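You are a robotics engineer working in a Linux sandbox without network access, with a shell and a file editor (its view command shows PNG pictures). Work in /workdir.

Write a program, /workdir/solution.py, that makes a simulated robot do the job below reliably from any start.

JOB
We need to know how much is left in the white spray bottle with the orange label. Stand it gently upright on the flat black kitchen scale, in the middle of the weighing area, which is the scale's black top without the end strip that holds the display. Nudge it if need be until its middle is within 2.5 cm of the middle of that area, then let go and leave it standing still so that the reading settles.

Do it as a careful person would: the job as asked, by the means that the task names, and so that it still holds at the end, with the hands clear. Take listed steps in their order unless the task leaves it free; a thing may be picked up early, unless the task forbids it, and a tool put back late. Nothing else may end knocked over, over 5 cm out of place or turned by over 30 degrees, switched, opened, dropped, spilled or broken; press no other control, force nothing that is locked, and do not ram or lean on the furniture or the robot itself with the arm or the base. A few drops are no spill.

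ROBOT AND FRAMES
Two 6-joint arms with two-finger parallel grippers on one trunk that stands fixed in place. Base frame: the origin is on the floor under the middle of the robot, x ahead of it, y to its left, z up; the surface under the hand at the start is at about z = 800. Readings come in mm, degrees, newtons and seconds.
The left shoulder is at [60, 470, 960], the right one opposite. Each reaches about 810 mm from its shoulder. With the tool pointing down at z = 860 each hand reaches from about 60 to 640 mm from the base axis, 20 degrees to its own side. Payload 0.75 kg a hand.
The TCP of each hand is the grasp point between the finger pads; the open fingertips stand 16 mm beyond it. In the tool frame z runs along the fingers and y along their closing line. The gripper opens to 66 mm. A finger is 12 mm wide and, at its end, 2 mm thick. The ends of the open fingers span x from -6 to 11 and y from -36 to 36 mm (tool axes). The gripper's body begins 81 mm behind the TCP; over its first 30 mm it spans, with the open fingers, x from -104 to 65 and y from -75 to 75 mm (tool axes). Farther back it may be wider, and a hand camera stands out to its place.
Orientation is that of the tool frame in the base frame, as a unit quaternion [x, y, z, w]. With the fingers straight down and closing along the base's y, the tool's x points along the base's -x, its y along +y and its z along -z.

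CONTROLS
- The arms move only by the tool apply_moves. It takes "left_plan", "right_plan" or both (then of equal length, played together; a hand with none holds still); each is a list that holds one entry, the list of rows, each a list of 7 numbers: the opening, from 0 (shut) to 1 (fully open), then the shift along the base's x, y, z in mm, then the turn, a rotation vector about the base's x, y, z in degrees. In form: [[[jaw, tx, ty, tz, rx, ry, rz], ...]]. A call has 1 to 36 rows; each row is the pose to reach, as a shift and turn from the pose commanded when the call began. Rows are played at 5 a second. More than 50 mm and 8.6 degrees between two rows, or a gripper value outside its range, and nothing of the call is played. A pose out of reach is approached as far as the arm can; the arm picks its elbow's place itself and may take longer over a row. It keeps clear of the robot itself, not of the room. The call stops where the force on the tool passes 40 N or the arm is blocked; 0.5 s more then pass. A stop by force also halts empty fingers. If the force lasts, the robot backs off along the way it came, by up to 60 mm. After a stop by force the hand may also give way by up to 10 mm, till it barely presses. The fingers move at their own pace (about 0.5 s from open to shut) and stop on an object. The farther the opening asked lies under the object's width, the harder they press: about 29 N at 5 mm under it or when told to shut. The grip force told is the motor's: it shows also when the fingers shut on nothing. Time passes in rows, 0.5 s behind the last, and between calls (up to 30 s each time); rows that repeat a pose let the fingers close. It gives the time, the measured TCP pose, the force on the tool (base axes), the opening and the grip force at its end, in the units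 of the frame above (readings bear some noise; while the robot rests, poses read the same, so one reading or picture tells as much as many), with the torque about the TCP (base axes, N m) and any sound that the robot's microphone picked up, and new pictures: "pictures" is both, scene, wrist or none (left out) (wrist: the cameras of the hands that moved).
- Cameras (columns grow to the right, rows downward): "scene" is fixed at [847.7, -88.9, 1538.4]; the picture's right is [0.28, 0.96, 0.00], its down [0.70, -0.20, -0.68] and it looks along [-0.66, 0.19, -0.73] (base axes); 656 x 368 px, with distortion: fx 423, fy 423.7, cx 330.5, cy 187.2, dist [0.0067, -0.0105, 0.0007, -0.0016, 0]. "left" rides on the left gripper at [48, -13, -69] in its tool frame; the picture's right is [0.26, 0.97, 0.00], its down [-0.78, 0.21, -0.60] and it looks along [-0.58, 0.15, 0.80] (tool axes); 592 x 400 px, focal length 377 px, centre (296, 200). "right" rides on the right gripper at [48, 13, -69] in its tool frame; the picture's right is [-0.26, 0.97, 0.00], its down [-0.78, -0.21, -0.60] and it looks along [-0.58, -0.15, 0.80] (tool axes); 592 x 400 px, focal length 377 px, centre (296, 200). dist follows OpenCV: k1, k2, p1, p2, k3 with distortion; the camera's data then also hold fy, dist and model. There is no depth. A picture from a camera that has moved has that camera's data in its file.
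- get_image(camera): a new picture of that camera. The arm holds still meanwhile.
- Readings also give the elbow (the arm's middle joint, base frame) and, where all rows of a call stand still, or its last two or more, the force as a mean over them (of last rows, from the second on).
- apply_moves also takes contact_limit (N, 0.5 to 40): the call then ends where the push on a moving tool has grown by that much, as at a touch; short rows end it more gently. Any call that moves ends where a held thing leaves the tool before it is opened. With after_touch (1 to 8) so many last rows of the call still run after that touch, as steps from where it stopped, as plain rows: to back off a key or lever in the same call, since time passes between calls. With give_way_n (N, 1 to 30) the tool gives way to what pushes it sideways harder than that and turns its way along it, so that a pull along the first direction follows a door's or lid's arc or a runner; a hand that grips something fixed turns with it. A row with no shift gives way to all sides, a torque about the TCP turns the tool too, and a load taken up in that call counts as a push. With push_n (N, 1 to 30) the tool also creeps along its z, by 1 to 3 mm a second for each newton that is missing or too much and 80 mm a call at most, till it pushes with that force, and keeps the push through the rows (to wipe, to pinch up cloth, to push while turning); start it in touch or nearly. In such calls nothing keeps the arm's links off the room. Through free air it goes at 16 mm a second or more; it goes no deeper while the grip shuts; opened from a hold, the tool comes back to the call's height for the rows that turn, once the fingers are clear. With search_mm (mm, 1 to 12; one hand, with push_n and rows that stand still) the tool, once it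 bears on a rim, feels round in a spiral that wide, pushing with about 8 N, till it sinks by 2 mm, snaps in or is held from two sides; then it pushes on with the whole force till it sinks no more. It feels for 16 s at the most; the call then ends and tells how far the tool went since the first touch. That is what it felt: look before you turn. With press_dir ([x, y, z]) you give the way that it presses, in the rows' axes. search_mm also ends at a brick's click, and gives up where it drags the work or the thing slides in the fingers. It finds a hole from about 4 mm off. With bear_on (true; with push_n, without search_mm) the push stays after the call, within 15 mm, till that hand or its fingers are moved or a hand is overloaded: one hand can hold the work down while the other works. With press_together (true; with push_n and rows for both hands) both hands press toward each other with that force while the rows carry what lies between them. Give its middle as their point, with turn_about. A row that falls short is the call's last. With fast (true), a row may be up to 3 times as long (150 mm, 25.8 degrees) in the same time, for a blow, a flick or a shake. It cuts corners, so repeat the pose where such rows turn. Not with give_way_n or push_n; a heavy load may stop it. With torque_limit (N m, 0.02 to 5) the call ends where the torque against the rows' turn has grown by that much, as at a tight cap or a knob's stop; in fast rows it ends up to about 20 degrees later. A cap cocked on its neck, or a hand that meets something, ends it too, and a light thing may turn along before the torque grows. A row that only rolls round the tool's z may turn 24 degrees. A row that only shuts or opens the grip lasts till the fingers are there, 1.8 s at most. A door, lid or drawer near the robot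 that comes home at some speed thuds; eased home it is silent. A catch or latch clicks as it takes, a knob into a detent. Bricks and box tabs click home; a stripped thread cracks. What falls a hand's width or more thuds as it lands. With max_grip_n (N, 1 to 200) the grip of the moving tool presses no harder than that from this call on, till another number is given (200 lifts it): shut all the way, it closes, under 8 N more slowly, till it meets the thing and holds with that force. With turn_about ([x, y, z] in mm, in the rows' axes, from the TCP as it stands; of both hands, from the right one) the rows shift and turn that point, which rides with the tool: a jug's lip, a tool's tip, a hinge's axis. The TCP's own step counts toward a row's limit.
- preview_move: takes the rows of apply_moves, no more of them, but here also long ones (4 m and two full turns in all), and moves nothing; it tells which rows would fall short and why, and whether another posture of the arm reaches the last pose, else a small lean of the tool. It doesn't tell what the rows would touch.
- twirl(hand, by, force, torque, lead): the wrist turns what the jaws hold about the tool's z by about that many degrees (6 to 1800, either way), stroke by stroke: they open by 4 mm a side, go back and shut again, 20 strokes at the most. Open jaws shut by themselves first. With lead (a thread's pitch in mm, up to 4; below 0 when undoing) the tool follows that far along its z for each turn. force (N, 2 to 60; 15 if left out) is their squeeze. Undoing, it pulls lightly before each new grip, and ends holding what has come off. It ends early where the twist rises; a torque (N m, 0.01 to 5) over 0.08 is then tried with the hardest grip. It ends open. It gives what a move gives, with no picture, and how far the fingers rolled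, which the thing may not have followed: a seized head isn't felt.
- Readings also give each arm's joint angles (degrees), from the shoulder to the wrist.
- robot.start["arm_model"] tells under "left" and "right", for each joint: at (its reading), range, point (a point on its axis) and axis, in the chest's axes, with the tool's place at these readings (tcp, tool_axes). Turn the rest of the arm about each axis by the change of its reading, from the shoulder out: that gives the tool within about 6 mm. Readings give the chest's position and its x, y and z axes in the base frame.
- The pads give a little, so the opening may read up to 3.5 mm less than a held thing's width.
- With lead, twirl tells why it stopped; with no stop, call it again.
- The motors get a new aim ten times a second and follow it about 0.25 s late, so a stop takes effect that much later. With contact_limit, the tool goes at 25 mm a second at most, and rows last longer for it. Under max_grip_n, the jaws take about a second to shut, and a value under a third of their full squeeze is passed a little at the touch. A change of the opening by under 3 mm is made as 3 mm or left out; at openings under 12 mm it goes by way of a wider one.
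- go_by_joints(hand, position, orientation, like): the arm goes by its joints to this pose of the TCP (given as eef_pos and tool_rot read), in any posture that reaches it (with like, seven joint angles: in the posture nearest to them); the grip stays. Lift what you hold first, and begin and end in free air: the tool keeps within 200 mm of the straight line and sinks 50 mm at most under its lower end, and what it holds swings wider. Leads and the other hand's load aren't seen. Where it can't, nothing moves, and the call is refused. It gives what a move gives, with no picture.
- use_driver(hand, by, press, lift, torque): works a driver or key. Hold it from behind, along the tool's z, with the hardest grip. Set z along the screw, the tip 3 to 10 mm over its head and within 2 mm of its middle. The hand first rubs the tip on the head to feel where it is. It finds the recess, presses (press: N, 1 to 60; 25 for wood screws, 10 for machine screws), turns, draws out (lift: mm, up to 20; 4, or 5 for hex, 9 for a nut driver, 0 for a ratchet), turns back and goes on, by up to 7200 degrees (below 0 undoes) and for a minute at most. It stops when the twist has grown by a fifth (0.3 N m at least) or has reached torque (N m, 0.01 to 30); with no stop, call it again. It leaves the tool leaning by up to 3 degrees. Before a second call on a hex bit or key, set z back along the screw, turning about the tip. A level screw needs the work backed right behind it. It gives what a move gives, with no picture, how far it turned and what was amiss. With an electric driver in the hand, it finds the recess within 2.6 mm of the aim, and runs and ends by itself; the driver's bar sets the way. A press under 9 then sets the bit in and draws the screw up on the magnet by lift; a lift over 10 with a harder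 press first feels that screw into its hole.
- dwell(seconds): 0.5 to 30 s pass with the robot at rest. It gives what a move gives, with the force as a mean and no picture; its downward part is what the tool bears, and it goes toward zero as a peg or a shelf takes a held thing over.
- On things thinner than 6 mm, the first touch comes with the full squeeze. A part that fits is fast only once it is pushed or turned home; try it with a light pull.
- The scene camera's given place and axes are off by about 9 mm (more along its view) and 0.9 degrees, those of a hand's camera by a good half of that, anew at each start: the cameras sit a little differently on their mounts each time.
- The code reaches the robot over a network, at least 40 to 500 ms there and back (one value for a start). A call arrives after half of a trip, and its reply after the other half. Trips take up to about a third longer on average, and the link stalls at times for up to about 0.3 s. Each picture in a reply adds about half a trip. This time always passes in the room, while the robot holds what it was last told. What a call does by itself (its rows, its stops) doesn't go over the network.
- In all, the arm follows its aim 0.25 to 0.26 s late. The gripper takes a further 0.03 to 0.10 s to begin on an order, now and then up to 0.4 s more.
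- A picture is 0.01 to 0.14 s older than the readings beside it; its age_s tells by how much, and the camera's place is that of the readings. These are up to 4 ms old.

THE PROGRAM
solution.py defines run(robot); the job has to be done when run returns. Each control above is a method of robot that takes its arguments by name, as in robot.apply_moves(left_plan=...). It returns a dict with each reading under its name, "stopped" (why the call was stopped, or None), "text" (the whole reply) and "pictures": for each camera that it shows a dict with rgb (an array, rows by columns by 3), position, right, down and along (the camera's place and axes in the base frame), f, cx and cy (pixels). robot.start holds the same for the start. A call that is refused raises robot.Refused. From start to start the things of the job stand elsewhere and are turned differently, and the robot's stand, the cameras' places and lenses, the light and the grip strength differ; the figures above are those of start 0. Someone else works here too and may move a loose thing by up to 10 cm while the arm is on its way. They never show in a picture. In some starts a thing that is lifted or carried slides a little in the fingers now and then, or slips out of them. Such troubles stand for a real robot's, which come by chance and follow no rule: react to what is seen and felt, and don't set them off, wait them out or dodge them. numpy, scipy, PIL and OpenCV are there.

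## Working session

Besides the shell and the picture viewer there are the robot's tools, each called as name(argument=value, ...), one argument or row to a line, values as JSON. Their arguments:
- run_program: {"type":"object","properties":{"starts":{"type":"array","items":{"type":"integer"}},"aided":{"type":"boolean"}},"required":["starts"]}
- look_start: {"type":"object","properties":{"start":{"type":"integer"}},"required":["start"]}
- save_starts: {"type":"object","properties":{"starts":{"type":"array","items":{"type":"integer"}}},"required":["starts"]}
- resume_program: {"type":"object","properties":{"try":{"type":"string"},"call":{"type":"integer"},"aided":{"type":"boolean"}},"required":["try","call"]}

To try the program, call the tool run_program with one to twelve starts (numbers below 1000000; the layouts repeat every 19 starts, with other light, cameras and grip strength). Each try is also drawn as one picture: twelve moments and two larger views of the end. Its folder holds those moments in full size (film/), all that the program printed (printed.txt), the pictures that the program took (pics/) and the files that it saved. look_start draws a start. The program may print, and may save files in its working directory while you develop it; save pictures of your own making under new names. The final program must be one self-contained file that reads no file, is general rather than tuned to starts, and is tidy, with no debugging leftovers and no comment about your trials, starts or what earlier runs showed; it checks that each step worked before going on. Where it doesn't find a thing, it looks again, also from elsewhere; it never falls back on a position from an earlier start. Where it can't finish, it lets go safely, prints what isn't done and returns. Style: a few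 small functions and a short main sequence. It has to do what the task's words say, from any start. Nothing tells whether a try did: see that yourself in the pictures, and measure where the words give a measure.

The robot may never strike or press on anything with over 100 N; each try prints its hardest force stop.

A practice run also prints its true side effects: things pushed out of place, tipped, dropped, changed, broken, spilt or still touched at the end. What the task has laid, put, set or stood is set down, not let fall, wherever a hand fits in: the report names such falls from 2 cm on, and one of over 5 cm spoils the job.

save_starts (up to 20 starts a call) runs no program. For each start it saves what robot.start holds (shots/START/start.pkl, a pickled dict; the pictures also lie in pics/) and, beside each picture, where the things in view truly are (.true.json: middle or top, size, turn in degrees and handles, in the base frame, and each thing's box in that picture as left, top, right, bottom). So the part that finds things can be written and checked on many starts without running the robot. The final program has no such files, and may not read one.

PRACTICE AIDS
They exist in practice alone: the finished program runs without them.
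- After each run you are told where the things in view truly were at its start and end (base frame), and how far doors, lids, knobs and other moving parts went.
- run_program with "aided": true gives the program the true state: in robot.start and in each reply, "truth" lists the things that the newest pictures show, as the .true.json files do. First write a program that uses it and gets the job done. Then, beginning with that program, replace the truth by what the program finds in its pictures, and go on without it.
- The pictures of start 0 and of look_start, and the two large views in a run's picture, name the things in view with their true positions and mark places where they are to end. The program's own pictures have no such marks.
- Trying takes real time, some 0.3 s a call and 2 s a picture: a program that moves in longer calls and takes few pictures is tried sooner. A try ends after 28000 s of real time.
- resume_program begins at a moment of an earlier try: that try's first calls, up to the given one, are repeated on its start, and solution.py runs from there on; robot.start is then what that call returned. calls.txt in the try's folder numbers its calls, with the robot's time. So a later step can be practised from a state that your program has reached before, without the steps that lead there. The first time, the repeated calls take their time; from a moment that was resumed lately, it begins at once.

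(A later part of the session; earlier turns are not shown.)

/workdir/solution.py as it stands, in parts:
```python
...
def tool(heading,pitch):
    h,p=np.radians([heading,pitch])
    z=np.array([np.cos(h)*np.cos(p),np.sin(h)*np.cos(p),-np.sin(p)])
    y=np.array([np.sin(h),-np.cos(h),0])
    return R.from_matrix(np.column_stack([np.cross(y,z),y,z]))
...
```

View /workdir/dev/v.png

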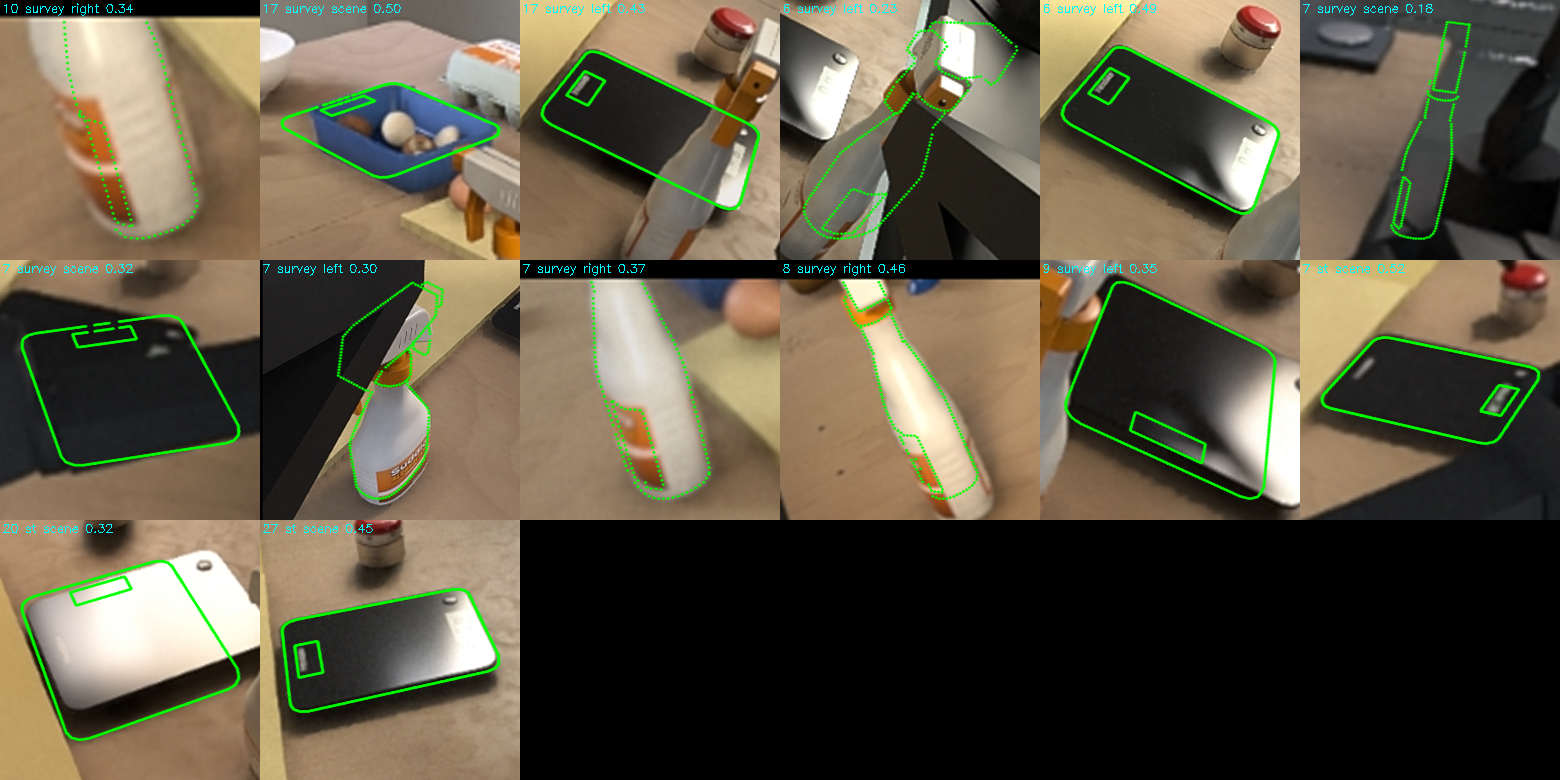

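```bash
cd /workdir; cat > dev/sol.py <<'E'
"""Stand the spray bottle in the middle of the kitchen scale's weighing area.

One hand carries the bottle by its neck, low over the table, while the other
hand's camera and the scene camera watch. Bottle and scale are found by fitting
their outlines to the pictures together with the cameras' own errors, so that
the bottle is steered by where it is seen against the scale. Units: mm, degrees.
"""
from collections import namedtuple

import cv2
import numpy as np
from scipy.spatial.transform import Rotation

UP = np.array([0.0, 0.0, 1.0])
TABLE_Z = 800.0
SCALE_HEIGHT = 18.0
REACH = 780.0  # from the shoulder, with a level tool
GRIP_PITCH = 5.0  # keeps the hand's camera clear of the spray head
GRIP_HEIGHT = 147.0  # the neck, under the collar
GRIP_LIMIT = 200.0  # any higher, the fingers are about to lose the head
CLEARANCE = 22.0  # of the carried bottle's foot over the scale's top
TOLERANCE = 18.0  # the 25 mm asked for, less a margin for measuring
MIN_QUALITY = 0.38  # of an outline's fit, to count as seen


class Trouble(Exception):
    """A step did not work."""


# ---------------------------------------------------------------- geometry

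def turn(twist):
    return Rotation.from_rotvec(twist, degrees=True).as_matrix()


def wrap(angle):
    return (angle + 180) % 360 - 180


def bearing(vector):
    return np.degrees(np.arctan2(vector[1], vector[0]))


def length(vector):
    return np.linalg.norm(vector, axis=-1)


def limited(vector, most):
    return vector * most / max(length(vector), most)


class Body:
    """A pose made of a guess and a correction to it (shift, twist) of known spread."""

    def __init__(self, position, axes, spread):
        self.guess = position, axes
        self.spread = np.array(spread, float)
        self.correct(np.zeros(6))

    def correct(self, correction):
        self.correction = correction
        self.position = self.guess[0] + correction[:3]
        self.axes = turn(correction[3:]) @ self.guess[1]

    def to_base(self, points):
        return points @ self.axes.T + self.position

    def to_own(self, points):
        return (points - self.position) @ self.axes


# ---------------------------------------------------------------- shapes

def oval(z, a, b, squareness=2.0, angles=range(0, 360, 15)):
    """Points on a level oval with the half axes a and b."""
    c, s = np.cos(np.radians(angles)), np.sin(np.radians(angles))
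    r = (abs(c) ** squareness + abs(s) ** squareness) ** (-1 / squareness)
    return np.column_stack([a * r * c, b * r * s, np.full(len(r), z)])


def loft(*ovals):
    return np.vstack([oval(*sizes) for sizes in ovals])


def slab(width, *profile):
    """A side profile of (x, z) corners with a width along y."""
    return np.array([(x, y, z) for x, z in profile for y in (-width / 2, width / 2)])


def plate(x, half_x, half_y, radius, thickness):
    """A level plate with round corners whose top is centred on (x, 0, 0)."""
    arcs = oval(0, radius, radius, angles=range(5, 360, 10))
    top = arcs + np.sign(arcs) * (half_x - radius, half_y - radius, 0) + (x, 0, 0)
    return np.vstack([top, top - thickness * UP])


OUTSIDE, WHITE, BLACK, ORANGE, DISPLAY = range(5)

# Weights for the step in (warmth, brightness) from the second colour into the first.
CONTRAST = np.zeros((5, 5, 2), np.float32)
CONTRAST[WHITE, OUTSIDE] = -14, 3
CONTRAST[BLACK, OUTSIDE] = -16, -2
CONTRAST[ORANGE, [OUTSIDE, WHITE]] = 10, 0
CONTRAST[DISPLAY, BLACK] = 0, 4
CONTRAST = CONTRAST - CONTRAST.transpose(1, 0, 2)

# parts: convex pieces as (colour, corners); z: the origin's height when on the table;
# step, turn_step: how finely the thing has to be searched for.
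Shape = namedtuple("Shape", "name parts z step turn_step")

# The origin is the middle of the foot; x points toward the nozzle.
BOTTLE = Shape("bottle", [
    (WHITE, loft((0, 37, 25, 2.8), (3, 43, 26, 2.8), (76, 43, 26, 2.8),
                 (88, 38, 25, 2.5), (133, 17, 15))),  # body
    (WHITE, loft((133, 14, 14), (161, 14, 14))),  # neck
    (ORANGE, loft((161, 16.5, 16.5), (180, 16.5, 16.5))),  # collar
    (ORANGE, loft((180, 10.5, 10.5), (191, 10.5, 10.5))),  # stem
    (WHITE, slab(24, (-22, 191), (10, 191), (44, 203), (44, 225), (-22, 221))),  # head
    (WHITE, slab(24, (-22, 191), (-22, 221), (-32, 217), (-41, 184), (-37, 180))),
    (ORANGE, slab(16, (44, 205), (58, 205), (58, 221), (44, 221))),  # nozzle
    (ORANGE, slab(13, (31, 198), (40, 200), (47, 173), (40, 175))),  # trigger
    (ORANGE, slab(13, (47, 173), (40, 175), (40, 154), (45, 154))),
    *[(ORANGE, loft((10, 43, 26, 2.8, (a, a + 24)), (70, 43, 26, 2.8, (a, a + 24))))
      for a in range(30, 150, 24)],  # label
], TABLE_Z, 7, 30)
BOTTLE_MIDDLE = np.array([4.0, 0.0, 112.0])

# The origin is the middle of the weighing area; x points away from the display.
SCALE = Shape("scale", [
    (BLACK, plate(-18, 110, 85, 17, 5)),
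    (DISPLAY, plate(-104, 12.5, 31, 1, 0)),
], TABLE_Z + SCALE_HEIGHT, 11, 15)

# How far a pose may lie from its guess: shift along and twist about x, y, z.
FLAT = (100, 100, 2, 0.3, 0.3, 30)
STANDING = (100, 100, 8, 1, 1, 30)
HANGING = (100, 100, 30, 8, 8, 30)


# ---------------------------------------------------------------- vision

Match = namedtuple("Match", "quality view body points edges weights")


class View(Body):
    """A picture, as warmth and brightness, with the pose of the camera that took it."""

    def __init__(self, camera, picture):
        axes = np.column_stack([picture[key] for key in ("right", "down", "along")])
        shift, twist = (8, 0.7) if camera == "scene" else (6, 3)
        super().__init__(np.array(picture["position"]), axes, [shift] * 3 + [twist] * 3)
        self.focal = np.array([picture["f"], picture.get("fy", picture["f"])])
        self.centre = np.array([picture["cx"], picture["cy"]])
        self.k1, self.k2 = picture.get("dist", (0, 0))[:2]
        red, _, blue = cv2.split(cv2.GaussianBlur(np.float32(picture["rgb"]), (0, 0), 0.6))
        self.image = cv2.merge([(red - blue) / (red + blue + 20), np.log(blue + 20)])

    def project(self, points):
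        own = self.to_own(points)
        flat = own[..., :2] / np.maximum(own[..., 2:], 10)
        r2 = np.minimum(flat[..., :1] ** 2 + flat[..., 1:] ** 2, 1.5)
        return flat * (1 + self.k1 * r2 + self.k2 * r2 ** 2) * self.focal + self.centre

    def pixels_per_mm(self, points):
        return self.focal[0] / max(self.to_own(points)[:, 2].mean(), 100)

    def shows(self, pixels):
        rows, columns = self.image.shape[:2]
        u, v = pixels[..., 0], pixels[..., 1]
        return (u > 0) & (v > 0) & (u < columns - 1) & (v < rows - 1)


def sample(image, pixels, mode=cv2.INTER_LINEAR):
    return cv2.remap(image, np.float32(pixels), None, mode, borderMode=cv2.BORDER_REPLICATE)


def paint(view, shape, body):
    """Paint the parts' numbers from back to front; also give the two ends of each side drawn."""
    order = sorted(enumerate(shape.parts, 1), key=lambda part: (
        part[1][0] == DISPLAY, -length(body.to_base(part[1][1].mean(0)) - view.position)))
    canvas, sides = np.zeros(view.image.shape[:2], np.uint8), []
    for number, (_, corners) in order:
        pixels = np.float32(view.project(body.to_base(corners)))
        hull = cv2.convexHull(pixels, returnPoints=False)[:, 0]
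        cv2.fillConvexPoly(canvas, np.int32(pixels[hull] * 8), number, shift=3)
        ends = np.column_stack([corners[hull], pixels[hull], np.full(len(hull), number)])
        sides.append([ends, np.roll(ends, -1, 0)])
    return canvas, *np.concatenate(sides, 1)


class Outline:
    """Points along the colour edges that a camera would see of a shape in a given pose."""

    def __init__(self, view, shape, body, count):
        canvas, starts, ends = paint(view, shape, body)
        sides = ends - starts
        run = np.r_[0, np.cumsum(length(sides[:, 3:5]) + 1e-6)]
        at = np.interp(np.arange(count) * run[-1] / count, run, np.arange(len(run)))
        k = at.astype(int)
        spots = starts[k] + sides[k] * (at - k)[:, None]
        normals = sides[k][:, [4, 3]] * (1, -1) / np.diff(run)[k, None]
        pixels = view.project(body.to_base(spots[:, :3]))
        inner, outer = sample(canvas, [pixels - normals, pixels + 2 * normals], cv2.INTER_NEAREST)
        colours = np.array([OUTSIDE] + [colour for colour, _ in shape.parts])
        contrast = CONTRAST[colours[inner], colours[outer]]
        keep = (inner == spots[:, 5]) & contrast.any(1) & view.shows(pixels)
        self.points, self.normals, self.contrast = spots[keep, :3], normals[keep], contrast[keep]
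        self.marks = np.maximum(colours[inner], colours[outer])[keep] >= ORANGE
        self.view, self.share = view, view.shows(pixels).mean()
        self.usable = self.share > 0.3 and 3 < self.marks.sum() < keep.sum() - 3

    def evidence(self, image, pixels, gap):
        """From -1 to 1: how clearly the expected edges lie at these pixels."""
        across = gap * self.normals
        step = (sample(image, pixels - across) - sample(image, pixels + across)) * self.contrast
        step = step[..., 0] + step[..., 1]
        return step / (1 + abs(step)) * self.view.shows(pixels)

    def quality(self, evidence):
        """The silhouette and the marks (orange parts, display) both have to show."""
        both = 0.6 * evidence[..., ~self.marks].mean(-1) + 0.4 * evidence[..., self.marks].mean(-1)
        return both * np.sqrt(self.share)


def adjust(matches):
    """One least-squares step that moves things and cameras so that outlines meet their edges."""
    bodies = list(dict.fromkeys(body for m in matches for body in (m.view, m.body)))

    def misfit(x):
        for body, correction in zip(bodies, x.reshape(-1, 6)):
            body.correct(correction * body.spread)
        misses = [(m.view.project(m.body.to_base(m.points)) - m.edges) * m.weights for m in matches]
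        return np.r_[x, np.vstack(misses).sum(1)]

    x = np.concatenate([body.correction / body.spread for body in bodies])
    now = misfit(x)
    slope = np.column_stack([(misfit(x + step) - now) / 1e-3 for step in 1e-3 * np.eye(len(x))])
    misfit(x - np.linalg.solve(slope.T @ slope, slope.T @ now))


def refine(view, shape, body):
    """Pull an outline onto the nearest fitting edges, reaching less far each time."""
    view.correct(np.zeros(6))
    for reach_mm in (12, 9, 7, 5, 4, 3, 2, 2, 1.5, 1, 1):
        outline = Outline(view, shape, body, 600)
        if not outline.usable:
            return None
        points, normals = body.to_base(outline.points), outline.normals
        pixels = view.project(points)
        reach = max(reach_mm * view.pixels_per_mm(points), 1.2)
        offsets = np.linspace(-2.5, 2.5, 25)[:, None] * reach
        found = outline.evidence(view.image, pixels + offsets[..., None] * normals, max(reach / 4, 1.2))
        odds = np.exp(8 * found - (offsets / reach) ** 2 / 2)
        odds /= odds.sum(0)
        offset = (odds * offsets).sum(0)
        doubt = np.sqrt(4 * (odds * (offsets - offset) ** 2).sum(0) + offset ** 2 + 1.2)
        weight = np.maximum((odds * found).sum(0), 0) / doubt
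        match = Match(outline.quality(found[len(found) // 2]), view, body, outline.points,
                      pixels + offset[:, None] * normals, weight[:, None] * normals)
        adjust([match])
    return match


def search(view, shape, guesses, radius):
    """Slide each guess about on the level and refine the best ones. None if nothing fits."""
    view.correct(np.zeros(6))
    steps = np.arange(-radius, radius + 1, shape.step)
    grid = np.array([(x, y, 0) for x in steps for y in steps])
    ranked, blurred = [], {}
    for guess in guesses:
        outline = Outline(view, shape, guess, 160)
        if outline.usable:
            points = guess.to_base(outline.points)
            cell = max(round(shape.step * view.pixels_per_mm(points)), 2)
            if cell not in blurred:
                blurred[cell] = cv2.GaussianBlur(view.image, (0, 0), 0.35 * cell)
            pixels = view.project(points + grid[:, None])
            score = outline.quality(outline.evidence(blurred[cell], pixels, 0.6 * cell))
            best = Body(guess.position + grid[score.argmax()], guess.axes, guess.spread)
            ranked.append((score.max(), best))
    ranked.sort(key=lambda entry: -entry[0])
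    matches = [refine(view, shape, body) for _, body in ranked[:10]]
    return best_of([match for match in matches if match and match.quality > MIN_QUALITY])


def best_of(matches):
    return max(filter(None, matches), key=lambda match: match.quality, default=None)


def find_anywhere(views, shape, spread):
    guesses = [Body(np.array([x, y, shape.z]), turn(heading * UP), spread)
               for x in (250, 400, 550) for y in range(-450, 451, 150)
               for heading in range(0, 360, shape.turn_step)]
    match = best_of(search(view, shape, guesses, 77) for view in views)
    return match and match.body


def find_near(views, shape, last, spread):
    """Matches near the last known pose that agree with each other; they share one body."""
    guesses = [Body(last.position, turn(k * shape.turn_step / 2 * UP) @ last.axes, spread)
               for k in (-1, 0, 1)]
    matches = [match for view in views if (match := search(view, shape, guesses, 56))]
    body = matches and best_of(matches).body
    return [match._replace(body=body) for match in matches
            if length(match.body.position - body.position) < 70
            and match.body.axes[:, 0] @ body.axes[:, 0] > 0.95]


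def fuse(matches):
    for _ in range(3):
        adjust(matches)


def look(robot, *cameras):
    return [View(name, robot.get_image(camera=name)["pictures"][name]) for name in cameras]


Sight = namedtuple("Sight", "bottle scale together")


def locate(views, bottle, scale, spread):
    """Both things from the same pictures; together tells that one picture shows them both."""
    found = []
    for shape, last, its_spread in ((BOTTLE, bottle, spread), (SCALE, scale, FLAT)):
        matches = last and find_near(views, shape, last, its_spread)
        if not matches and (last := find_anywhere(views, shape, its_spread)):
            matches = find_near(views, shape, last, its_spread)
        if not matches:
            raise Trouble(f"the {shape.name} is not to be seen")
        found.append(matches)
    fuse(found[0] + found[1])
    together = any(a.view is b.view for a in found[0] for b in found[1])
    return Sight(found[0][0].body, found[1][0].body, together)


def measure(sight):
    """The bottle's level way to the goal, its foot's height over the scale, the twist to upright."""
    bottle, scale = sight.bottle, sight.scale
    way = (scale.position - bottle.to_base(BOTTLE_MIDDLE)) * (1, 1, 0)
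    height = bottle.to_base(oval(0, 38, 22))[:, 2].min() - scale.position[2]
    return way, height, np.degrees(np.cross(bottle.axes[:, 2], scale.axes[:, 2]))


# ---------------------------------------------------------------- arms

def tool_axes(heading, pitch):
    """Fingers along the heading and pitched down, closing level, with the camera on top."""
    return Rotation.from_euler("ZYZ", [heading, 90 + pitch, 180], degrees=True).as_matrix()


class Arm:
    """One arm, whose readings are corrected by what its camera has last shown."""

    def __init__(self, robot, name):
        self.robot, self.name, self.reply, self.jaw = robot, name, robot.start, 1.0
        self.side = 1 if name == "left" else -1
        self.shoulder = np.add(robot.start["chest position"], robot.start["arm_model"][name]["point"][1])
        self.sight_line = np.array([-0.58, 0.15 * self.side, 0.80])  # the camera's, in tool axes
        self.shift_error, self.turn_error = np.zeros(3), np.eye(3)

    def read(self, key):
        return np.array(self.reply[f"{self.name}_{key}"])

    @property
    def position(self):
        return self.read("eef_pos") + self.shift_error

    @property
    def axes(self):
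        return self.turn_error @ Rotation.from_quat(self.read("tool_rot")).as_matrix()

    def calibrate(self, view):
        self.turn_error = turn(view.correction[3:])
        lever = self.read("eef_pos") - view.guess[0]
        self.shift_error = view.correction[:3] + self.turn_error @ lever - lever

    def shift(self, offset, twist=np.zeros(3), step=20):
        count = int(np.clip(np.ceil(max(length(offset) / step, length(twist) / 6)), 1, 35))
        rows = [[self.jaw, *share * offset, *share * twist]
                for share in np.r_[1:count + 1, count] / count]
        self.reply = self.robot.apply_moves(**{f"{self.name}_plan": [rows]})

    def move(self, position, axes, step=20):
        """Go straight to a pose, then make up what the soft joints fell short by."""
        self.shift(position - self.position,
                   Rotation.from_matrix(axes @ self.axes.T).as_rotvec(degrees=True), step)
        for _ in range(3):
            if self.reply["stopped"] or length(position - self.position) < 3:
                break
            self.shift(limited(position - self.position, 25), step=step)
        if self.reply["stopped"]:
            raise Trouble(f"the {self.name} arm was stopped: {self.reply['stopped']}")

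    def swing(self, position, axes):
        """Go by the joints to a pose high over the table, with the wrist bent to one side."""
        bend = -self.side * np.sign(wrap(bearing(axes[:, 2]) - bearing(position - self.shoulder)))
        self.reply = self.robot.go_by_joints(
            hand=self.name, position=position.tolist(),
            orientation=Rotation.from_matrix(axes).as_quat().tolist(),
            like=[0, 0, 0, 110, 70 * bend, 100, 70 * bend])

    def set_jaw(self, *openings):
        for self.jaw in openings:
            self.shift(np.zeros(3))

    def holding(self):
        return self.jaw == 0 and 15 < self.read("opening") < 40

    def facing(self, target, heading, pitch, distance):
        """The pose that points the camera at a target, with the TCP so far from it."""
        axes = tool_axes(heading, pitch)
        return target - distance * axes @ self.sight_line, axes

    def heading_at(self, point, wanted, least, most):
        """The heading nearest to the wanted one that bends the wrist sideways within limits."""
        straight = bearing(point - self.shoulder)
        bend = wrap(wanted - straight)
        return straight + np.copysign(np.clip(abs(bend), least, most), bend)


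# ---------------------------------------------------------------- steps

def rise(arm):
    """Go straight up from the start, tipping the fingers outward to gain the reach for it."""
    outward = limited(np.cross(arm.position - arm.shoulder, UP), 30)
    arm.shift(max(1160 - arm.position[2], 0) * UP, outward)


def watch(arm, point, bend=30):
    """Point a free hand's camera at a place on the table, from high enough to clear the bottle."""
    heading = bearing(point - arm.shoulder) - bend * arm.side
    arm.swing(*arm.facing(np.r_[point[:2], TABLE_Z + 190], heading, 5, 340))


def survey(robot, arms):
    """Find both things with all cameras, from other viewpoints if need be."""
    for x, y, bend in ((400, 80, 30), (480, -20, 20), (300, 0, 25), (520, 250, 25)):
        for arm in arms:
            watch(arm, np.array([x, y * arm.side, TABLE_Z]), bend)
        try:
            return locate(look(robot, "scene", "left", "right"), None, None, STANDING)
        except Trouble as trouble:
            print(f"Looking again: {trouble}.")
    raise Trouble("a standing bottle and the scale were not both found")


def choose_hands(arms, sight):
    """The carrier, on the bottle's side of the scale if that arm reaches, and the watcher."""
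    side = np.sign(sight.bottle.position[1] - sight.scale.position[1])
    for carrier, watcher in sorted((arms, arms[::-1]), key=lambda pair: pair[0].side != side):
        if all(length((body.position - carrier.shoulder)[:2]) < REACH for body in sight[:2]):
            return carrier, watcher
    raise Trouble("neither arm reaches both the bottle and the scale")


def head_heading(arm, bottle, most_bend):
    """The heading along the spray head, on which the fingers pass either side of the trigger."""
    along = bottle.axes[:, 0] * np.sign(bottle.axes[:, 0] @ (bottle.position - arm.shoulder))
    return arm.heading_at(bottle.position, bearing(along), 15, most_bend)


def approach(robot, arm, bottle):
    """Close in on the bottle, looking again at each stage. Returns its pose."""
    for distance, pitch, most_bend, most_change in ((260, 25, 45, 90), (140, GRIP_PITCH, 90, 30),
                                                    (80, GRIP_PITCH, 90, 12)):
        collar = bottle.to_base(170 * UP)
        pose = arm.facing(collar, head_heading(arm, bottle, most_bend), pitch, distance)
        (arm.move if pitch == GRIP_PITCH else arm.swing)(*pose)
        matches = find_near(look(robot, arm.name), BOTTLE, bottle, STANDING)
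        if matches:
            fuse(matches)
            bottle = matches[0].body
        if not matches or length(bottle.to_base(170 * UP) - collar) > most_change:
            raise Trouble("the bottle is not where it was seen before")
        arm.calibrate(matches[0].view)
    return bottle


def grasp(arm, bottle):
    axes = tool_axes(head_heading(arm, bottle, 90), GRIP_PITCH)
    arm.move(bottle.to_base(GRIP_HEIGHT * UP) - 2 * axes[:, 2], axes, step=10)
    arm.set_jaw(0.75, 0.55, 0)
    if not arm.holding():
        raise Trouble("the fingers missed the bottle's neck")


def carry(robot, arm, watcher, sight):
    """Lift the bottle and bring it upright over the goal in short hops, looking after each."""
    offset, twist = (CLEARANCE - measure(sight)[1]) * UP, np.zeros(3)
    for hop in range(16):
        before = arm.position
        arm.move(before + offset, turn(twist) @ arm.axes, step=12)
        if not arm.holding():
            raise Trouble("the bottle slipped out of the fingers")
        expected = Body(arm.position + turn(twist) @ (sight.bottle.position - before),
                        turn(twist) @ sight.bottle.axes, HANGING)
        sight = locate(look(robot, watcher.name, "scene"), expected, sight.scale, HANGING)
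        way, height, upright = measure(sight)
        if sight.bottle.to_own(arm.position)[2] > GRIP_LIMIT and length(way) > 160:
            raise Trouble("the bottle slid too far in the fingers")
        if sight.together and length(way) < 5 + hop / 2 and length(upright) < 1 + hop / 8:
            return sight
        offset, twist = np.clip(CLEARANCE - height, -10, 45) * UP, limited(upright, 8)
        if height > CLEARANCE / 2 or length(way) < 40 and height > 4:
            heading = bearing(arm.axes[:, 2])
            final = arm.heading_at(sight.scale.position, heading, 20, 25)
            twist = twist + wrap(final - heading) * min(1, 100 / length(way)) * UP
            lever = arm.position[2] - sight.bottle.to_base(BOTTLE_MIDDLE)[2]
            offset = offset + limited(way, 70) + np.cross(np.radians(twist), lever * UP)
    raise Trouble("the bottle did not come to hang over the middle of the scale")


def lower(arm, free_height=0):
    """Go down gently till the bottle stands: the hand stops following and is pushed back."""
    arm.shift(-max(free_height - 4, 1) * UP, step=5)
    stalls = 0
    for _ in range(30):
        before = arm.position[2]
        arm.shift(-4 * UP, step=2)
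        stalls = stalls + 1 if before - arm.position[2] < 1.2 and arm.read("force")[2] > 2 else 0
        if stalls == 2 or not arm.holding():
            return
    raise Trouble("nothing took the bottle's weight")


def withdraw(arm):
    """Open slowly, back out the way the hand came, and rise."""
    if arm.jaw < 1:
        arm.set_jaw(min(arm.read("opening") / 66 + 0.1, 1), 1)
    arm.shift(-140 * arm.axes @ arm.sight_line, step=12)
    arm.shift(max(TABLE_Z + 380 - arm.position[2], 0) * UP, -20 * arm.axes[:, 1])


def place(robot, carrier, watcher, sight):
    """Move the bottle onto the scale. Whatever happens, it is set down and let go."""
    watch(watcher, sight.scale.position)
    height = 0
    try:
        bottle = approach(robot, carrier, sight.bottle)
        grasp(carrier, bottle)
        sight = carry(robot, carrier, watcher, sight._replace(bottle=bottle))
        height = measure(sight)[1]
    finally:
        if carrier.holding():
            lower(carrier, height)
        withdraw(carrier)
    return sight._replace(bottle=Body(sight.scale.position, sight.bottle.axes, HANGING))


def check(robot, sight):
    """Let the reading settle, then make sure that the bottle stands in the middle."""
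    robot.dwell(seconds=2)
    sight = locate(look(robot, "scene", "left", "right"), sight.bottle, sight.scale, HANGING)
    way, height, upright = measure(sight)
    if not sight.together or abs(height) > 10 or length(upright) > 6:
        raise Trouble("the bottle is not seen standing on the scale")
    if length(way) > TOLERANCE:
        raise Trouble(f"the bottle stands {length(way):.0f} mm from the middle")
    print(f"Done: the bottle stands {length(way):.0f} mm from the middle of the weighing area.")


def run(robot):
    arms = Arm(robot, "left"), Arm(robot, "right")
    for arm in arms:
        rise(arm)
    for _ in range(6):
        try:
            sight = survey(robot, arms)
            carrier, watcher = choose_hands(arms, sight)
            sight = place(robot, carrier, watcher, sight)
            check(robot, sight)
            return
        except (Trouble, robot.Refused) as trouble:
            print(f"Setback: {trouble}.")
    print("Not done: the bottle is not standing in the middle of the scale.")
E
cat > dev/wrap.py <<'E'


# ======== development logging ========
import pickle, time as _time
_run, _locate, _find_near = run, locate, find_near
_LOG, _T, _OUT = [], {}, []
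def _p(*a):
    _OUT.append(' '.join(str(np.round(x, 1).tolist()).replace(',', '') if isinstance(x, (np.ndarray, list, float)) else str(x) for x in a))
def _tag():
    import inspect
    names = [f.function for f in inspect.stack(0)]
    return next((n for n in names if n in ('rise', 'survey', 'approach', 'grasp', 'carry', 'lower', 'withdraw', 'check', 'place')), '?')
class _Spy:
    def __init__(s, r):
        s.r, s.start, s.Refused, s.now = r, r.start, r.Refused, r.start
        s.note('start', r.start, 'left')
    def note(s, tag, n, hand):
        for t in n.get('truth') or []: _T[t['name']] = t
        s.now = {**s.now, 'pictures': {}, **n}
        _LOG.append((tag, s.now, dict(_T)))
        if hand:
            t = _T.get('alcohol spray bottle')
            _p(tag, hand[0], n['time_s'], n[hand + '_eef_pos'], 'F', n[hand + '_force'], 'o', n[hand + '_opening'], np.round(n[hand + '_joint angles']).astype(int), n['stopped'] or '',
               *(['B', np.int32(t['centre']), t['yaw'], t['tilt'], t['foot_top_z'][0]] if t else []))
            for l in n['text'].split('\n'):
                if not l.startswith(('time_s', 'left_', 'right_', 'chest')) and 'joints allow' not in l: _p('     >>', l)
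    def __getattr__(s, k):
        def f(**kw):
            n = getattr(s.r, k)(**kw)
            s.note(_tag(), n, None if k == 'get_image' else kw.get('hand') or ('right' if 'right_plan' in kw else 'left'))
            return n
        return f
def find_near(views, shape, last, spread):
    m = _find_near(views, shape, last, spread)
    _p('   near', shape.name, *[f'{views.index(x.view)}:{x.quality:.2f}' for x in m], *([m[0].body.position, float(bearing(m[0].body.axes[:, 0]))] if m else []))
    return m
def locate(*a, **k):
    s = _locate(*a, **k)
    w, h, u = measure(s)
    o = []
    if _T:
        b, c = _T['alcohol spray bottle'], _T['kitchen scale']
        hb, hs = np.radians(b['yaw'] + 180), np.radians(c['yaw'] + 90)
        tw = np.array(c['centre'][:2]) + 18 * np.array([np.cos(hs), np.sin(hs)]) - b['centre'][:2] + 4 * np.array([np.cos(hb), np.sin(hb)])
        o = ['ERR', w[:2] - tw, float(h - b['foot_top_z'][0] + 818), float(length(u) - b['tilt'])]
    _p('   SEEN', _tag(), w[:2], float(h), u[:2], s.together, *o)
    return s
def run(robot):
    try: _run(_Spy(robot))
    finally:
        pickle.dump(_LOG, open('log.pkl', 'wb')); open('long.txt', 'w').write('\n'.join(_OUT) + '\n')
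E
cat dev/sol.py dev/wrap.py > solution.py; cd dev; python3 -c "
import sol,kin,numpy as np
print(np.abs(sol.tool_axes(-70,20)-kin.tool(-70,20,True)).max())
A=sol.tool_axes(-70,5);print(np.abs(sol.turn(-20*A[:,1])@A-sol.tool_axes(-70,25)).max())
print(sol.turn(sol.limited(np.cross([300,0,0],sol.UP),30))@[0,0,-1])"
```

```text
2.7755575615628914e-16
1.1102230246251565e-16
[ 0.5        0.        -0.8660254]
```

run_program(
  starts=[1,5,36],
  aided=true,
)

```text
start 1: the program ran to its end; ended at 169 s after 152 calls; force stops 1, the hardest at 40 N; side effects: spray tipped; picture: runs/007_start1/film.png
truly, at the start (base frame, mm): alcohol spray bottle middle [426.0, 182.0, 912.0], turned -90.0 degrees; kitchen scale pan top [480.0, -50.0, 818.0], turned -90.0 degrees; alcohol spray bottle trigger middle [426.0, 213.0, 980.0], turned to -0.0 degrees (shut 0.0, open 20.0); kitchen scale tare button middle [376.0, -105.0, 819.0], slid to -0.0 (shut 0.0, open 2.0); kitchen scale middle [462.0, -50.0, 809.0], turned -90.0 degrees; dial middle [432.0, -270.0, 848.0], turned to 0.0 degrees (shut 0.0, open 355.0); kitchen timer middle [432.0, -270.0, 817.0], turned -90.0 degrees
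truly, at the end (base frame, mm): alcohol spray bottle middle [450.0, 196.0, 841.0], turned -87.0 degrees; kitchen scale pan top [480.0, -50.0, 818.0], turned -90.0 degrees; dial middle [432.0, -270.0, 848.0], turned to 0.0 degrees (shut 0.0, open 355.0); left soft finger tip middle [605.0, -704.0, 908.0], turned to -0.0 degrees (shut 0.0, open 40.0); kitchen timer middle [432.0, -270.0, 817.0], turned -90.0 degrees; alcohol spray bottle trigger middle [446.0, 266.0, 817.0], turned to -0.0 degrees (shut 0.0, open 20.0); egg middle [640.0, 407.0, 834.0], turned -167.0 degrees; left soft finger upper link middle [605.0, -703.0, 885.0], turned to -0.1 degrees (shut 0.0, open 40.0)
truly, parts that move: alcohol spray bottle trigger turns from 0 (shut) to 20 (open) degrees: -0 at the start, -0 to -0 on the way, -0 at the end; kitchen scale tare button slides from 0 (shut) to 2 (open) mm: -0 at the start, -0 to -0 on the way, -0 at the end; dial turns from 0 (shut) to 355 (open) degrees: 0 at the start, 0 to 0 on the way, 0 at the end; left soft finger tip turns from 0 (shut) to 40 (open) degrees: -0 at the start, -0 to -0 on the way, -0 at the end; left soft finger upper link turns from 0 (shut) to 40 (open) degrees: -0.1 at the start, -0.1 to -0.1 on the way, -0.1 at the end
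Setback: the left arm was stopped: stopped in row 3 (left hand): the force on the tool passed its limit at 40 N (the readings are from after the stop); the commanded pose is now the measured one.
Looking again: the bottle is not to be seen.
Looking again: the bottle is not to be seen.
Looking again: the bottle is not to be seen.
Looking again: the bottle is not to be seen.
Setback: a standing bottle and the scale were not both found.
Looking again: the bottle is not to be seen.
Looking again: the bottle is not to be seen.
Looking again: the bottle is not to be seen.
Looking again: the bottle is not to be seen.
Setback: a standing bottle and the scale were not both found.
Looking again: the bottle is not to be seen.
Looking again: the bottle is not to be seen.
Looking again: the bottle is not to be seen.
Looking again: the bottle is not to be seen.
Setback: a standing bottle and the scale were not both found.
Looking again: the bottle is not to be seen.
Looking again: the bottle is not to be seen.
Looking again: the bottle is not to be seen.
Looking again: the bottle is not to be seen.
Setback: a standing bottle and the scale were not both found.
Looking again: the bottle is not to be seen.
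Looking again: the bottle is not to be seen.
Looking again: the bottle is not to be seen.
Looking again: the bottle is not to be seen.
Setback: a standing bottle and the scale were not both found.
Not done: the bottle is not standing in the middle of the scale.

start 5: the program ran to its end; ended at 76 s after 58 calls; force stops 0; side effects: none; picture: runs/007_start5/film.png
truly, at the start (base frame, mm): alcohol spray bottle middle [407.0, 235.0, 912.0], turned -90.0 degrees; kitchen scale pan top [388.0, -134.0, 818.0], turned -90.0 degrees; alcohol spray bottle trigger middle [407.0, 266.0, 980.0], turned to -0.0 degrees (shut 0.0, open 20.0); kitchen scale middle [370.0, -134.0, 809.0], turned -90.0 degrees; kitchen scale tare button middle [284.0, -189.0, 819.0], slid to -0.0 (shut 0.0, open 2.0); dial middle [340.0, -354.0, 848.0], turned to 0.0 degrees (shut 0.0, open 355.0); kitchen timer middle [340.0, -354.0, 817.0], turned -90.0 degrees; egg middle [549.0, 323.0, 834.0], turned -167.0 degrees; small brown mushroom middle [575.0, 440.0, 821.0], turned -50.0 degrees; large foam sheet middle [699.0, 13.0, 807.0], turned -90.0 degrees
truly, at the end (base frame, mm): alcohol spray bottle middle [388.0, -132.0, 930.0], turned -88.0 degrees; kitchen scale pan top [388.0, -134.0, 818.0], turned -90.0 degrees; alcohol spray bottle trigger middle [387.0, -101.0, 998.0], turned to -0.0 degrees (shut 0.0, open 20.0); dial middle [340.0, -354.0, 848.0], turned to 0.0 degrees (shut 0.0, open 355.0); kitchen timer middle [340.0, -354.0, 817.0], turned -90.0 degrees; kitchen scale middle [370.0, -134.0, 809.0], turned -90.0 degrees; kitchen scale tare button middle [284.0, -189.0, 819.0], slid to -0.0 (shut 0.0, open 2.0)
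truly, parts that move: alcohol spray bottle trigger turns from 0 (shut) to 20 (open) degrees: -0 at the start, -0 to -0 on the way, -0 at the end; kitchen scale tare button slides from 0 (shut) to 2 (open) mm: -0 at the start, -0 to -0 on the way, -0 at the end; dial turns from 0 (shut) to 355 (open) degrees: 0 at the start, 0 to 0 on the way, 0 at the end
Done: the bottle stands 3 mm from the middle of the weighing area.

start 36: the program ran to its end; ended at 152 s after 101 calls; force stops 1, the hardest at 40 N; side effects: none; picture: runs/007_start36/film.png
truly, at the start (base frame, mm): alcohol spray bottle middle [321.0, -19.0, 912.0], turned -90.0 degrees; kitchen scale pan top [388.0, -199.0, 818.0], turned -90.0 degrees; alcohol spray bottle trigger middle [321.0, 12.0, 980.0], turned to -0.0 degrees (shut 0.0, open 20.0); kitchen scale middle [370.0, -199.0, 809.0], turned -90.0 degrees; kitchen scale tare button middle [284.0, -254.0, 819.0], slid to -0.0 (shut 0.0, open 2.0); dial middle [340.0, -419.0, 848.0], turned to 0.0 degrees (shut 0.0, open 355.0); kitchen timer middle [340.0, -419.0, 817.0], turned -90.0 degrees; egg middle [549.0, 258.0, 834.0], turned -167.0 degrees
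truly, at the end (base frame, mm): alcohol spray bottle middle [401.0, -195.0, 930.0], turned -117.0 degrees; alcohol spray bottle trigger middle [415.0, -168.0, 998.0], turned to -0.0 degrees (shut 0.0, open 20.0); dial middle [340.0, -419.0, 848.0], turned to 0.0 degrees (shut 0.0, open 355.0); kitchen scale tare button middle [284.0, -254.0, 819.0], slid to -0.0 (shut 0.0, open 2.0); kitchen scale middle [370.0, -199.0, 809.0], turned -90.0 degrees; kitchen timer middle [340.0, -419.0, 817.0], turned -90.0 degrees; egg middle [549.0, 258.0, 834.0], turned -167.0 degrees
truly, parts that move: alcohol spray bottle trigger turns from 0 (shut) to 20 (open) degrees: -0 at the start, -0 to -0 on the way, -0 at the end; kitchen scale tare button slides from 0 (shut) to 2 (open) mm: -0 at the start, -0 to -0 on the way, -0 at the end; dial turns from 0 (shut) to 355 (open) degrees: 0 at the start, 0 to 0 on the way, 0 at the end
Setback: the left arm was stopped: stopped in row 3 (left hand): the force on the tool passed its limit at 40 N (the readings are from after the stop); the commanded pose is now the measured one.
Done: the bottle stands 10 mm from the middle of the weighing area.
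```

```bash
cd /workdir; sed -n '7,60p' runs/007_start1/long.txt | sed 's/\.0//g' | cut -c1-190 | grep -v '^survey'; echo; grep -B8 -A12 'stopped in' runs/007_start36/long.txt | sed 's/\.0//g' | cut -c1-150
```

```text
   near scale 0:0.64 1:0.58 2:0.57 [508.3 -33.6 817.8] -0.8
   SEEN survey [54.1 -230.2] -13.2 [0.1 1.1] True ERR [0.1 -2.2] 4.8 1.1
place r 15.7 [466 -304.1 1202.6] F [-14 -1.3 -5.9] o 66.1 [-4 0 0 97 86 79 84]  B [426 182 912] -90 0 800
approach l 16.9 [451 312.3 1193.5] F [-15 -0.6 -7.6] o 66.1 [-3 2 0 84 65 89 96]  B [426 182 912] -90 0 800
   near bottle 0:0.65 [432.8 172.6 802.3] 93.9
approach l 19.3 [444.6 274.9 1066.9] F [2.5 0.2 5.7] o 66.1 [-1 12 0 111 90 86 57]  B [426 182 912] -90 0 800
   near bottle 0:0.49 [437 174.8 801.5] 94.9
approach l 20.8 [444 236.2 1026.6] F [3 1.2 5.1] o 66.1 [6 16 0 114 94 80 52]  B [426 182 912] -90 0 800
approach l 21.7 [441.4 236.2 1023.5] F [3.1 2.2 6.1] o 66.1 [6 16 0 115 94 80 52]  B [426 182 912] -90 0 800
   near bottle 0:0.48 [435.1 177.9 802.5] 95.1
grasp l 24.7 [433.6 180.7 951.2] F [2.7 1.4 5] o 66.1 [14 26 0 117 103 75 39]  B [426 182 912] -90 0 800
grasp l 25.8 [433.4 180.8 950.7] F [0.5 0.9 6.3] o 50 [14 26 0 117 103 75 39]  B [426 182 912] -90 0 800
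grasp l 27 [433.3 180.5 949.6] F [-4.4 3.2 5] o 36 [14 26 0 117 103 75 39]  B [426 182 912] -90 0 800
grasp l 28.1 [433.5 180.5 949.6] F [-3.2 2 5.3] o 24.5 [14 26 0 117 103 75 39]  B [424 182 913] -90 1 800
carry l 29.7 [430.9 180.7 960.5] F [1.9 0.8 -17.2] o 24.5 [14 23 0 117 101 73 45]  B [420 183 923] -90 2 809
carry l 31 [434.7 179.7 984] F [0.7 0.2 -17.6] o 24.5 [14 20 0 115 100 72 49]  B [424 183 946] -90 2 831
carry l 32 [434.2 179.9 988.1] F [7 -3.6 -16] o 24.5 [14 20 0 115 99 72 50]  B [424 183 949] -90 2 835
   near bottle 0:0.64 1:0.63 [462.6 188.4 845.1] 85.6
   near scale 0:0.68 1:0.65 [489.9 -40.4 817.7] -3.8
   SEEN carry [52.4 -226.1] 28.1 [-2.5 -0.5] True ERR [-3.6 2.9] 11.1 0.5
carry l 34.4 [446.2 115.8 996.5] F [-12.3 7.5 -0.9] o 24.5 [24 22 0 111 112 64 46]  B [435 116 958] -86 2 844
carry l 35.5 [451 113.3 981.2] F [-13.3 6.2 0.3] o 24.5 [24 25 0 110 113 64 44]  B [440 113 943] -86 2 829
   near bottle 0:0.57 1:0.62 [443.9 121.7 828.4] 96
   near scale 0:0.69 1:0.65 [487.8 -40.8 817.9] -3.9
   SEEN carry [37.3 -156.7] 20.9 [0.5 2] True ERR [-2.4 2.3] 9.9 0
carry l 38 [467.9 43.9 979.7] F [-13.7 10.7 -1] o 24.5 [32 30 0 100 119 54 47]  B [456 43 942] -82 1 829
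   near bottle 0:0.63 1:0.63 [459.5 52 827.5] 96.5
   near scale 0:0.67 1:0.61 [488.1 -40.1 818.4] -3.5
   SEEN carry [23.1 -86.7] 18.2 [-0.1 1.6] True ERR [-0.3 2.4] 7.2 0.6
carry l 40.4 [487.5 -22.8 980.8] F [-14.4 13.2 0.4] o 24.5 [39 37 0 86 122 44 51]  B [474 -24 943] -79 1 830
   near bottle 0:0.61 1:0.66 [476.5 -16.6 828.5] 100.3
   near scale 0:0.65 1:0.39 [486.8 -40.8 818.8] -3.7
   SEEN carry [7.7 -18.4] 17.9 [-0.6 1.1] True ERR [2.5 3.7] 5.9 0.3
carry l 42 [497.9 -41.3 981.5] F [-15.8 14.1 0.5] o 24.5 [40 40 0 80 121 41 56]  B [483 -43 944] -79 2 830
carry l 43 [496.1 -43.1 981.5] F [2.5 -1.6 -3.6] o 24.5 [40 41 0 80 121 41 56]  B [481 -45 944] -79 2 830
carry l 44 [495.8 -43.2 981] F [7.3 -6.2 -6.5] o 24.5 [40 41 0 80 121 41 56]  B [481 -45 943] -79 2 830
carry l 44.9 [495.9 -40.7 976.7] F [12.1 -11.9 -9.5] o 24.5 [40 40 0 80 120 41 56]  B [481 -42 939] -79 3 825
   near bottle 0:0.62 1:0.63 [479.4 -33.7 824.3] 100.7
   near scale 0:0.65 [486.1 -41.7 818.6] -3.5
   SEEN carry [-2.3 -2.8] 8 [-0.9 -2.1] True ERR [-0.5 1.3] 1 -0.7
carry l 46.5 [495.6 -41.7 977.9] F [17.6 -13.5 -12.3] o 24.5 [40 40 0 80 121 41 55]  B [481 -43 940] -79 2 827
carry l 47.7 [492.8 -43.2 975.9] F [22.5 -18.2 -19.9] o 24.5 [40 40 0 80 120 40 56]  B [478 -44 938] -79 3 824
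carry l 48.8 [492.4 -43.2 971.4] F [14.2 -10.5 -27.7] o 24.5 [40 40 0 80 118 39 59]  B [477 -43 933] -79 4 817
carry l 50 [493.4 -44.7 972.5] F [3 -3.3 -2.6] o 24.5 [40 40 0 79 114 38 63] stopped in row 3 (left hand): the force on the tool passed its limit at 40 N (the readings are from after the sto
     >> stops so far: 1, the hardest at 40 N
     >> stopped in row 3 (left hand): the force on the tool passed its limit at 40 N (the readings are from after the stop); the commanded pose is now the measured one
lower l 51 [493.4 -44.7 971.8] F [0.4 -0.7 -0.3] o 24.5 [40 40 0 79 114 38 63]  B [477 -43 934] -79 6 817
     >> stops so far: 1, the hardest at 40 N
lower l 52.2 [493.4 -44.6 971.2] F [2.3 -1.7 1] o 24.5 [40 40 0 79 115 38 62]  B [478 -43 934] -79 6 816
     >> stops so far: 1, the hardest at 40 N
lower l 53.3 [494.1 -44.2 970.1] F [1.2 -2.5 2.8] o 24.5 [40 41 0 79 116 38 61]  B [478 -43 933] -79 5 816
     >> stops so far: 1, the hardest at 40 N
lower l 54.5 [494.5 -44.1 969.9] F [1.1 -0.4 4.7] o 24.5 [40 41 0 79 116 39 61]  B [479 -43 933] -79 5 816
     >> stops so far: 1, the hardest at 40 N

   near bottle 0:0.65 1:0.53 [376 -200.8 820] 88.4
   near scale 0:0.66 1:0.39 [397.5 -183.3 812.7] -2.8
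   SEEN carry [6.9 -3.3] 19.2 [0.5 1.4] True ERR [6 0.7] 3.2 0.5
carry l 68.5 [401.8 -195.5 988.5] F [-11.9 17.3 -1.2] o 26.6 [55 56 0 47 99 33 79]  B [393 -195 951] -89 2 838
   near bottle 0:0.63 1:0.51 [380.6 -205.1 823] 88.7
   near scale 0:0.67 [395.3 -183.8 811.8] -2.7
   SEEN carry [-5.3 3.8] 24.1 [-0.9 -1.6] True ERR [0.7 3.8] 4.1 -0.2
carry l 71.1 [400.7 -190.5 967.4] F [16.9 -24.6 -9.3] o 26.6 [55 56 0 52 106 33 70]  B [392 -190 931] -88 1 818
carry l 73 [397.7 -191.1 967.9] F [5.4 -5.9 -0.1] o 26.6 [55 55 0 52 103 32 73] stopped in row 3 (left hand): the force on the tool passed its limit a
     >> stops so far: 1, the hardest at 40 N
     >> stopped in row 3 (left hand): the force on the tool passed its limit at 40 N (the readings are from after the stop); the commanded pose is now
lower l 74.2 [397.8 -191 967.8] F [2.9 -4.7 -0.5] o 26.6 [55 55 0 52 104 32 72]  B [389 -190 931] -88 2 818
     >> stops so far: 1, the hardest at 40 N
lower l 75.7 [398 -190.9 967.7] F [1.9 -3.7 1.9] o 26.6 [55 55 0 52 104 32 72]  B [390 -190 931] -88 1 818
     >> stops so far: 1, the hardest at 40 N
lower l 77.1 [398.2 -191 967.5] F [0.7 -3 2.7] o 26.6 [55 55 0 52 105 32 71]  B [390 -190 931] -88 1 818
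     >> stops so far: 1, the hardest at 40 N
lower l 78.5 [398.4 -190.9 967.4] F [-0.1 -2.6 5] o 26.6 [55 55 0 53 106 32 70]  B [390 -191 931] -88 1 818
     >> stops so far: 1, the hardest at 40 N
withdraw l 80.2 [398.3 -190.9 967.1] F [3.2 -6.3 -0.3] o 32.8 [55 55 0 53 106 33 70]  B [388 -191 930] -88 0 818
     >> stops so far: 1, the hardest at 40 N
withdraw l 82 [398.6 -190.9 967.7] F [4.1 -5.7 0] o 65.8 [55 55 0 53 107 33 69]  B [388 -191 930] -88 0 818
     >> stops so far: 1, the hardest at 40 N
```

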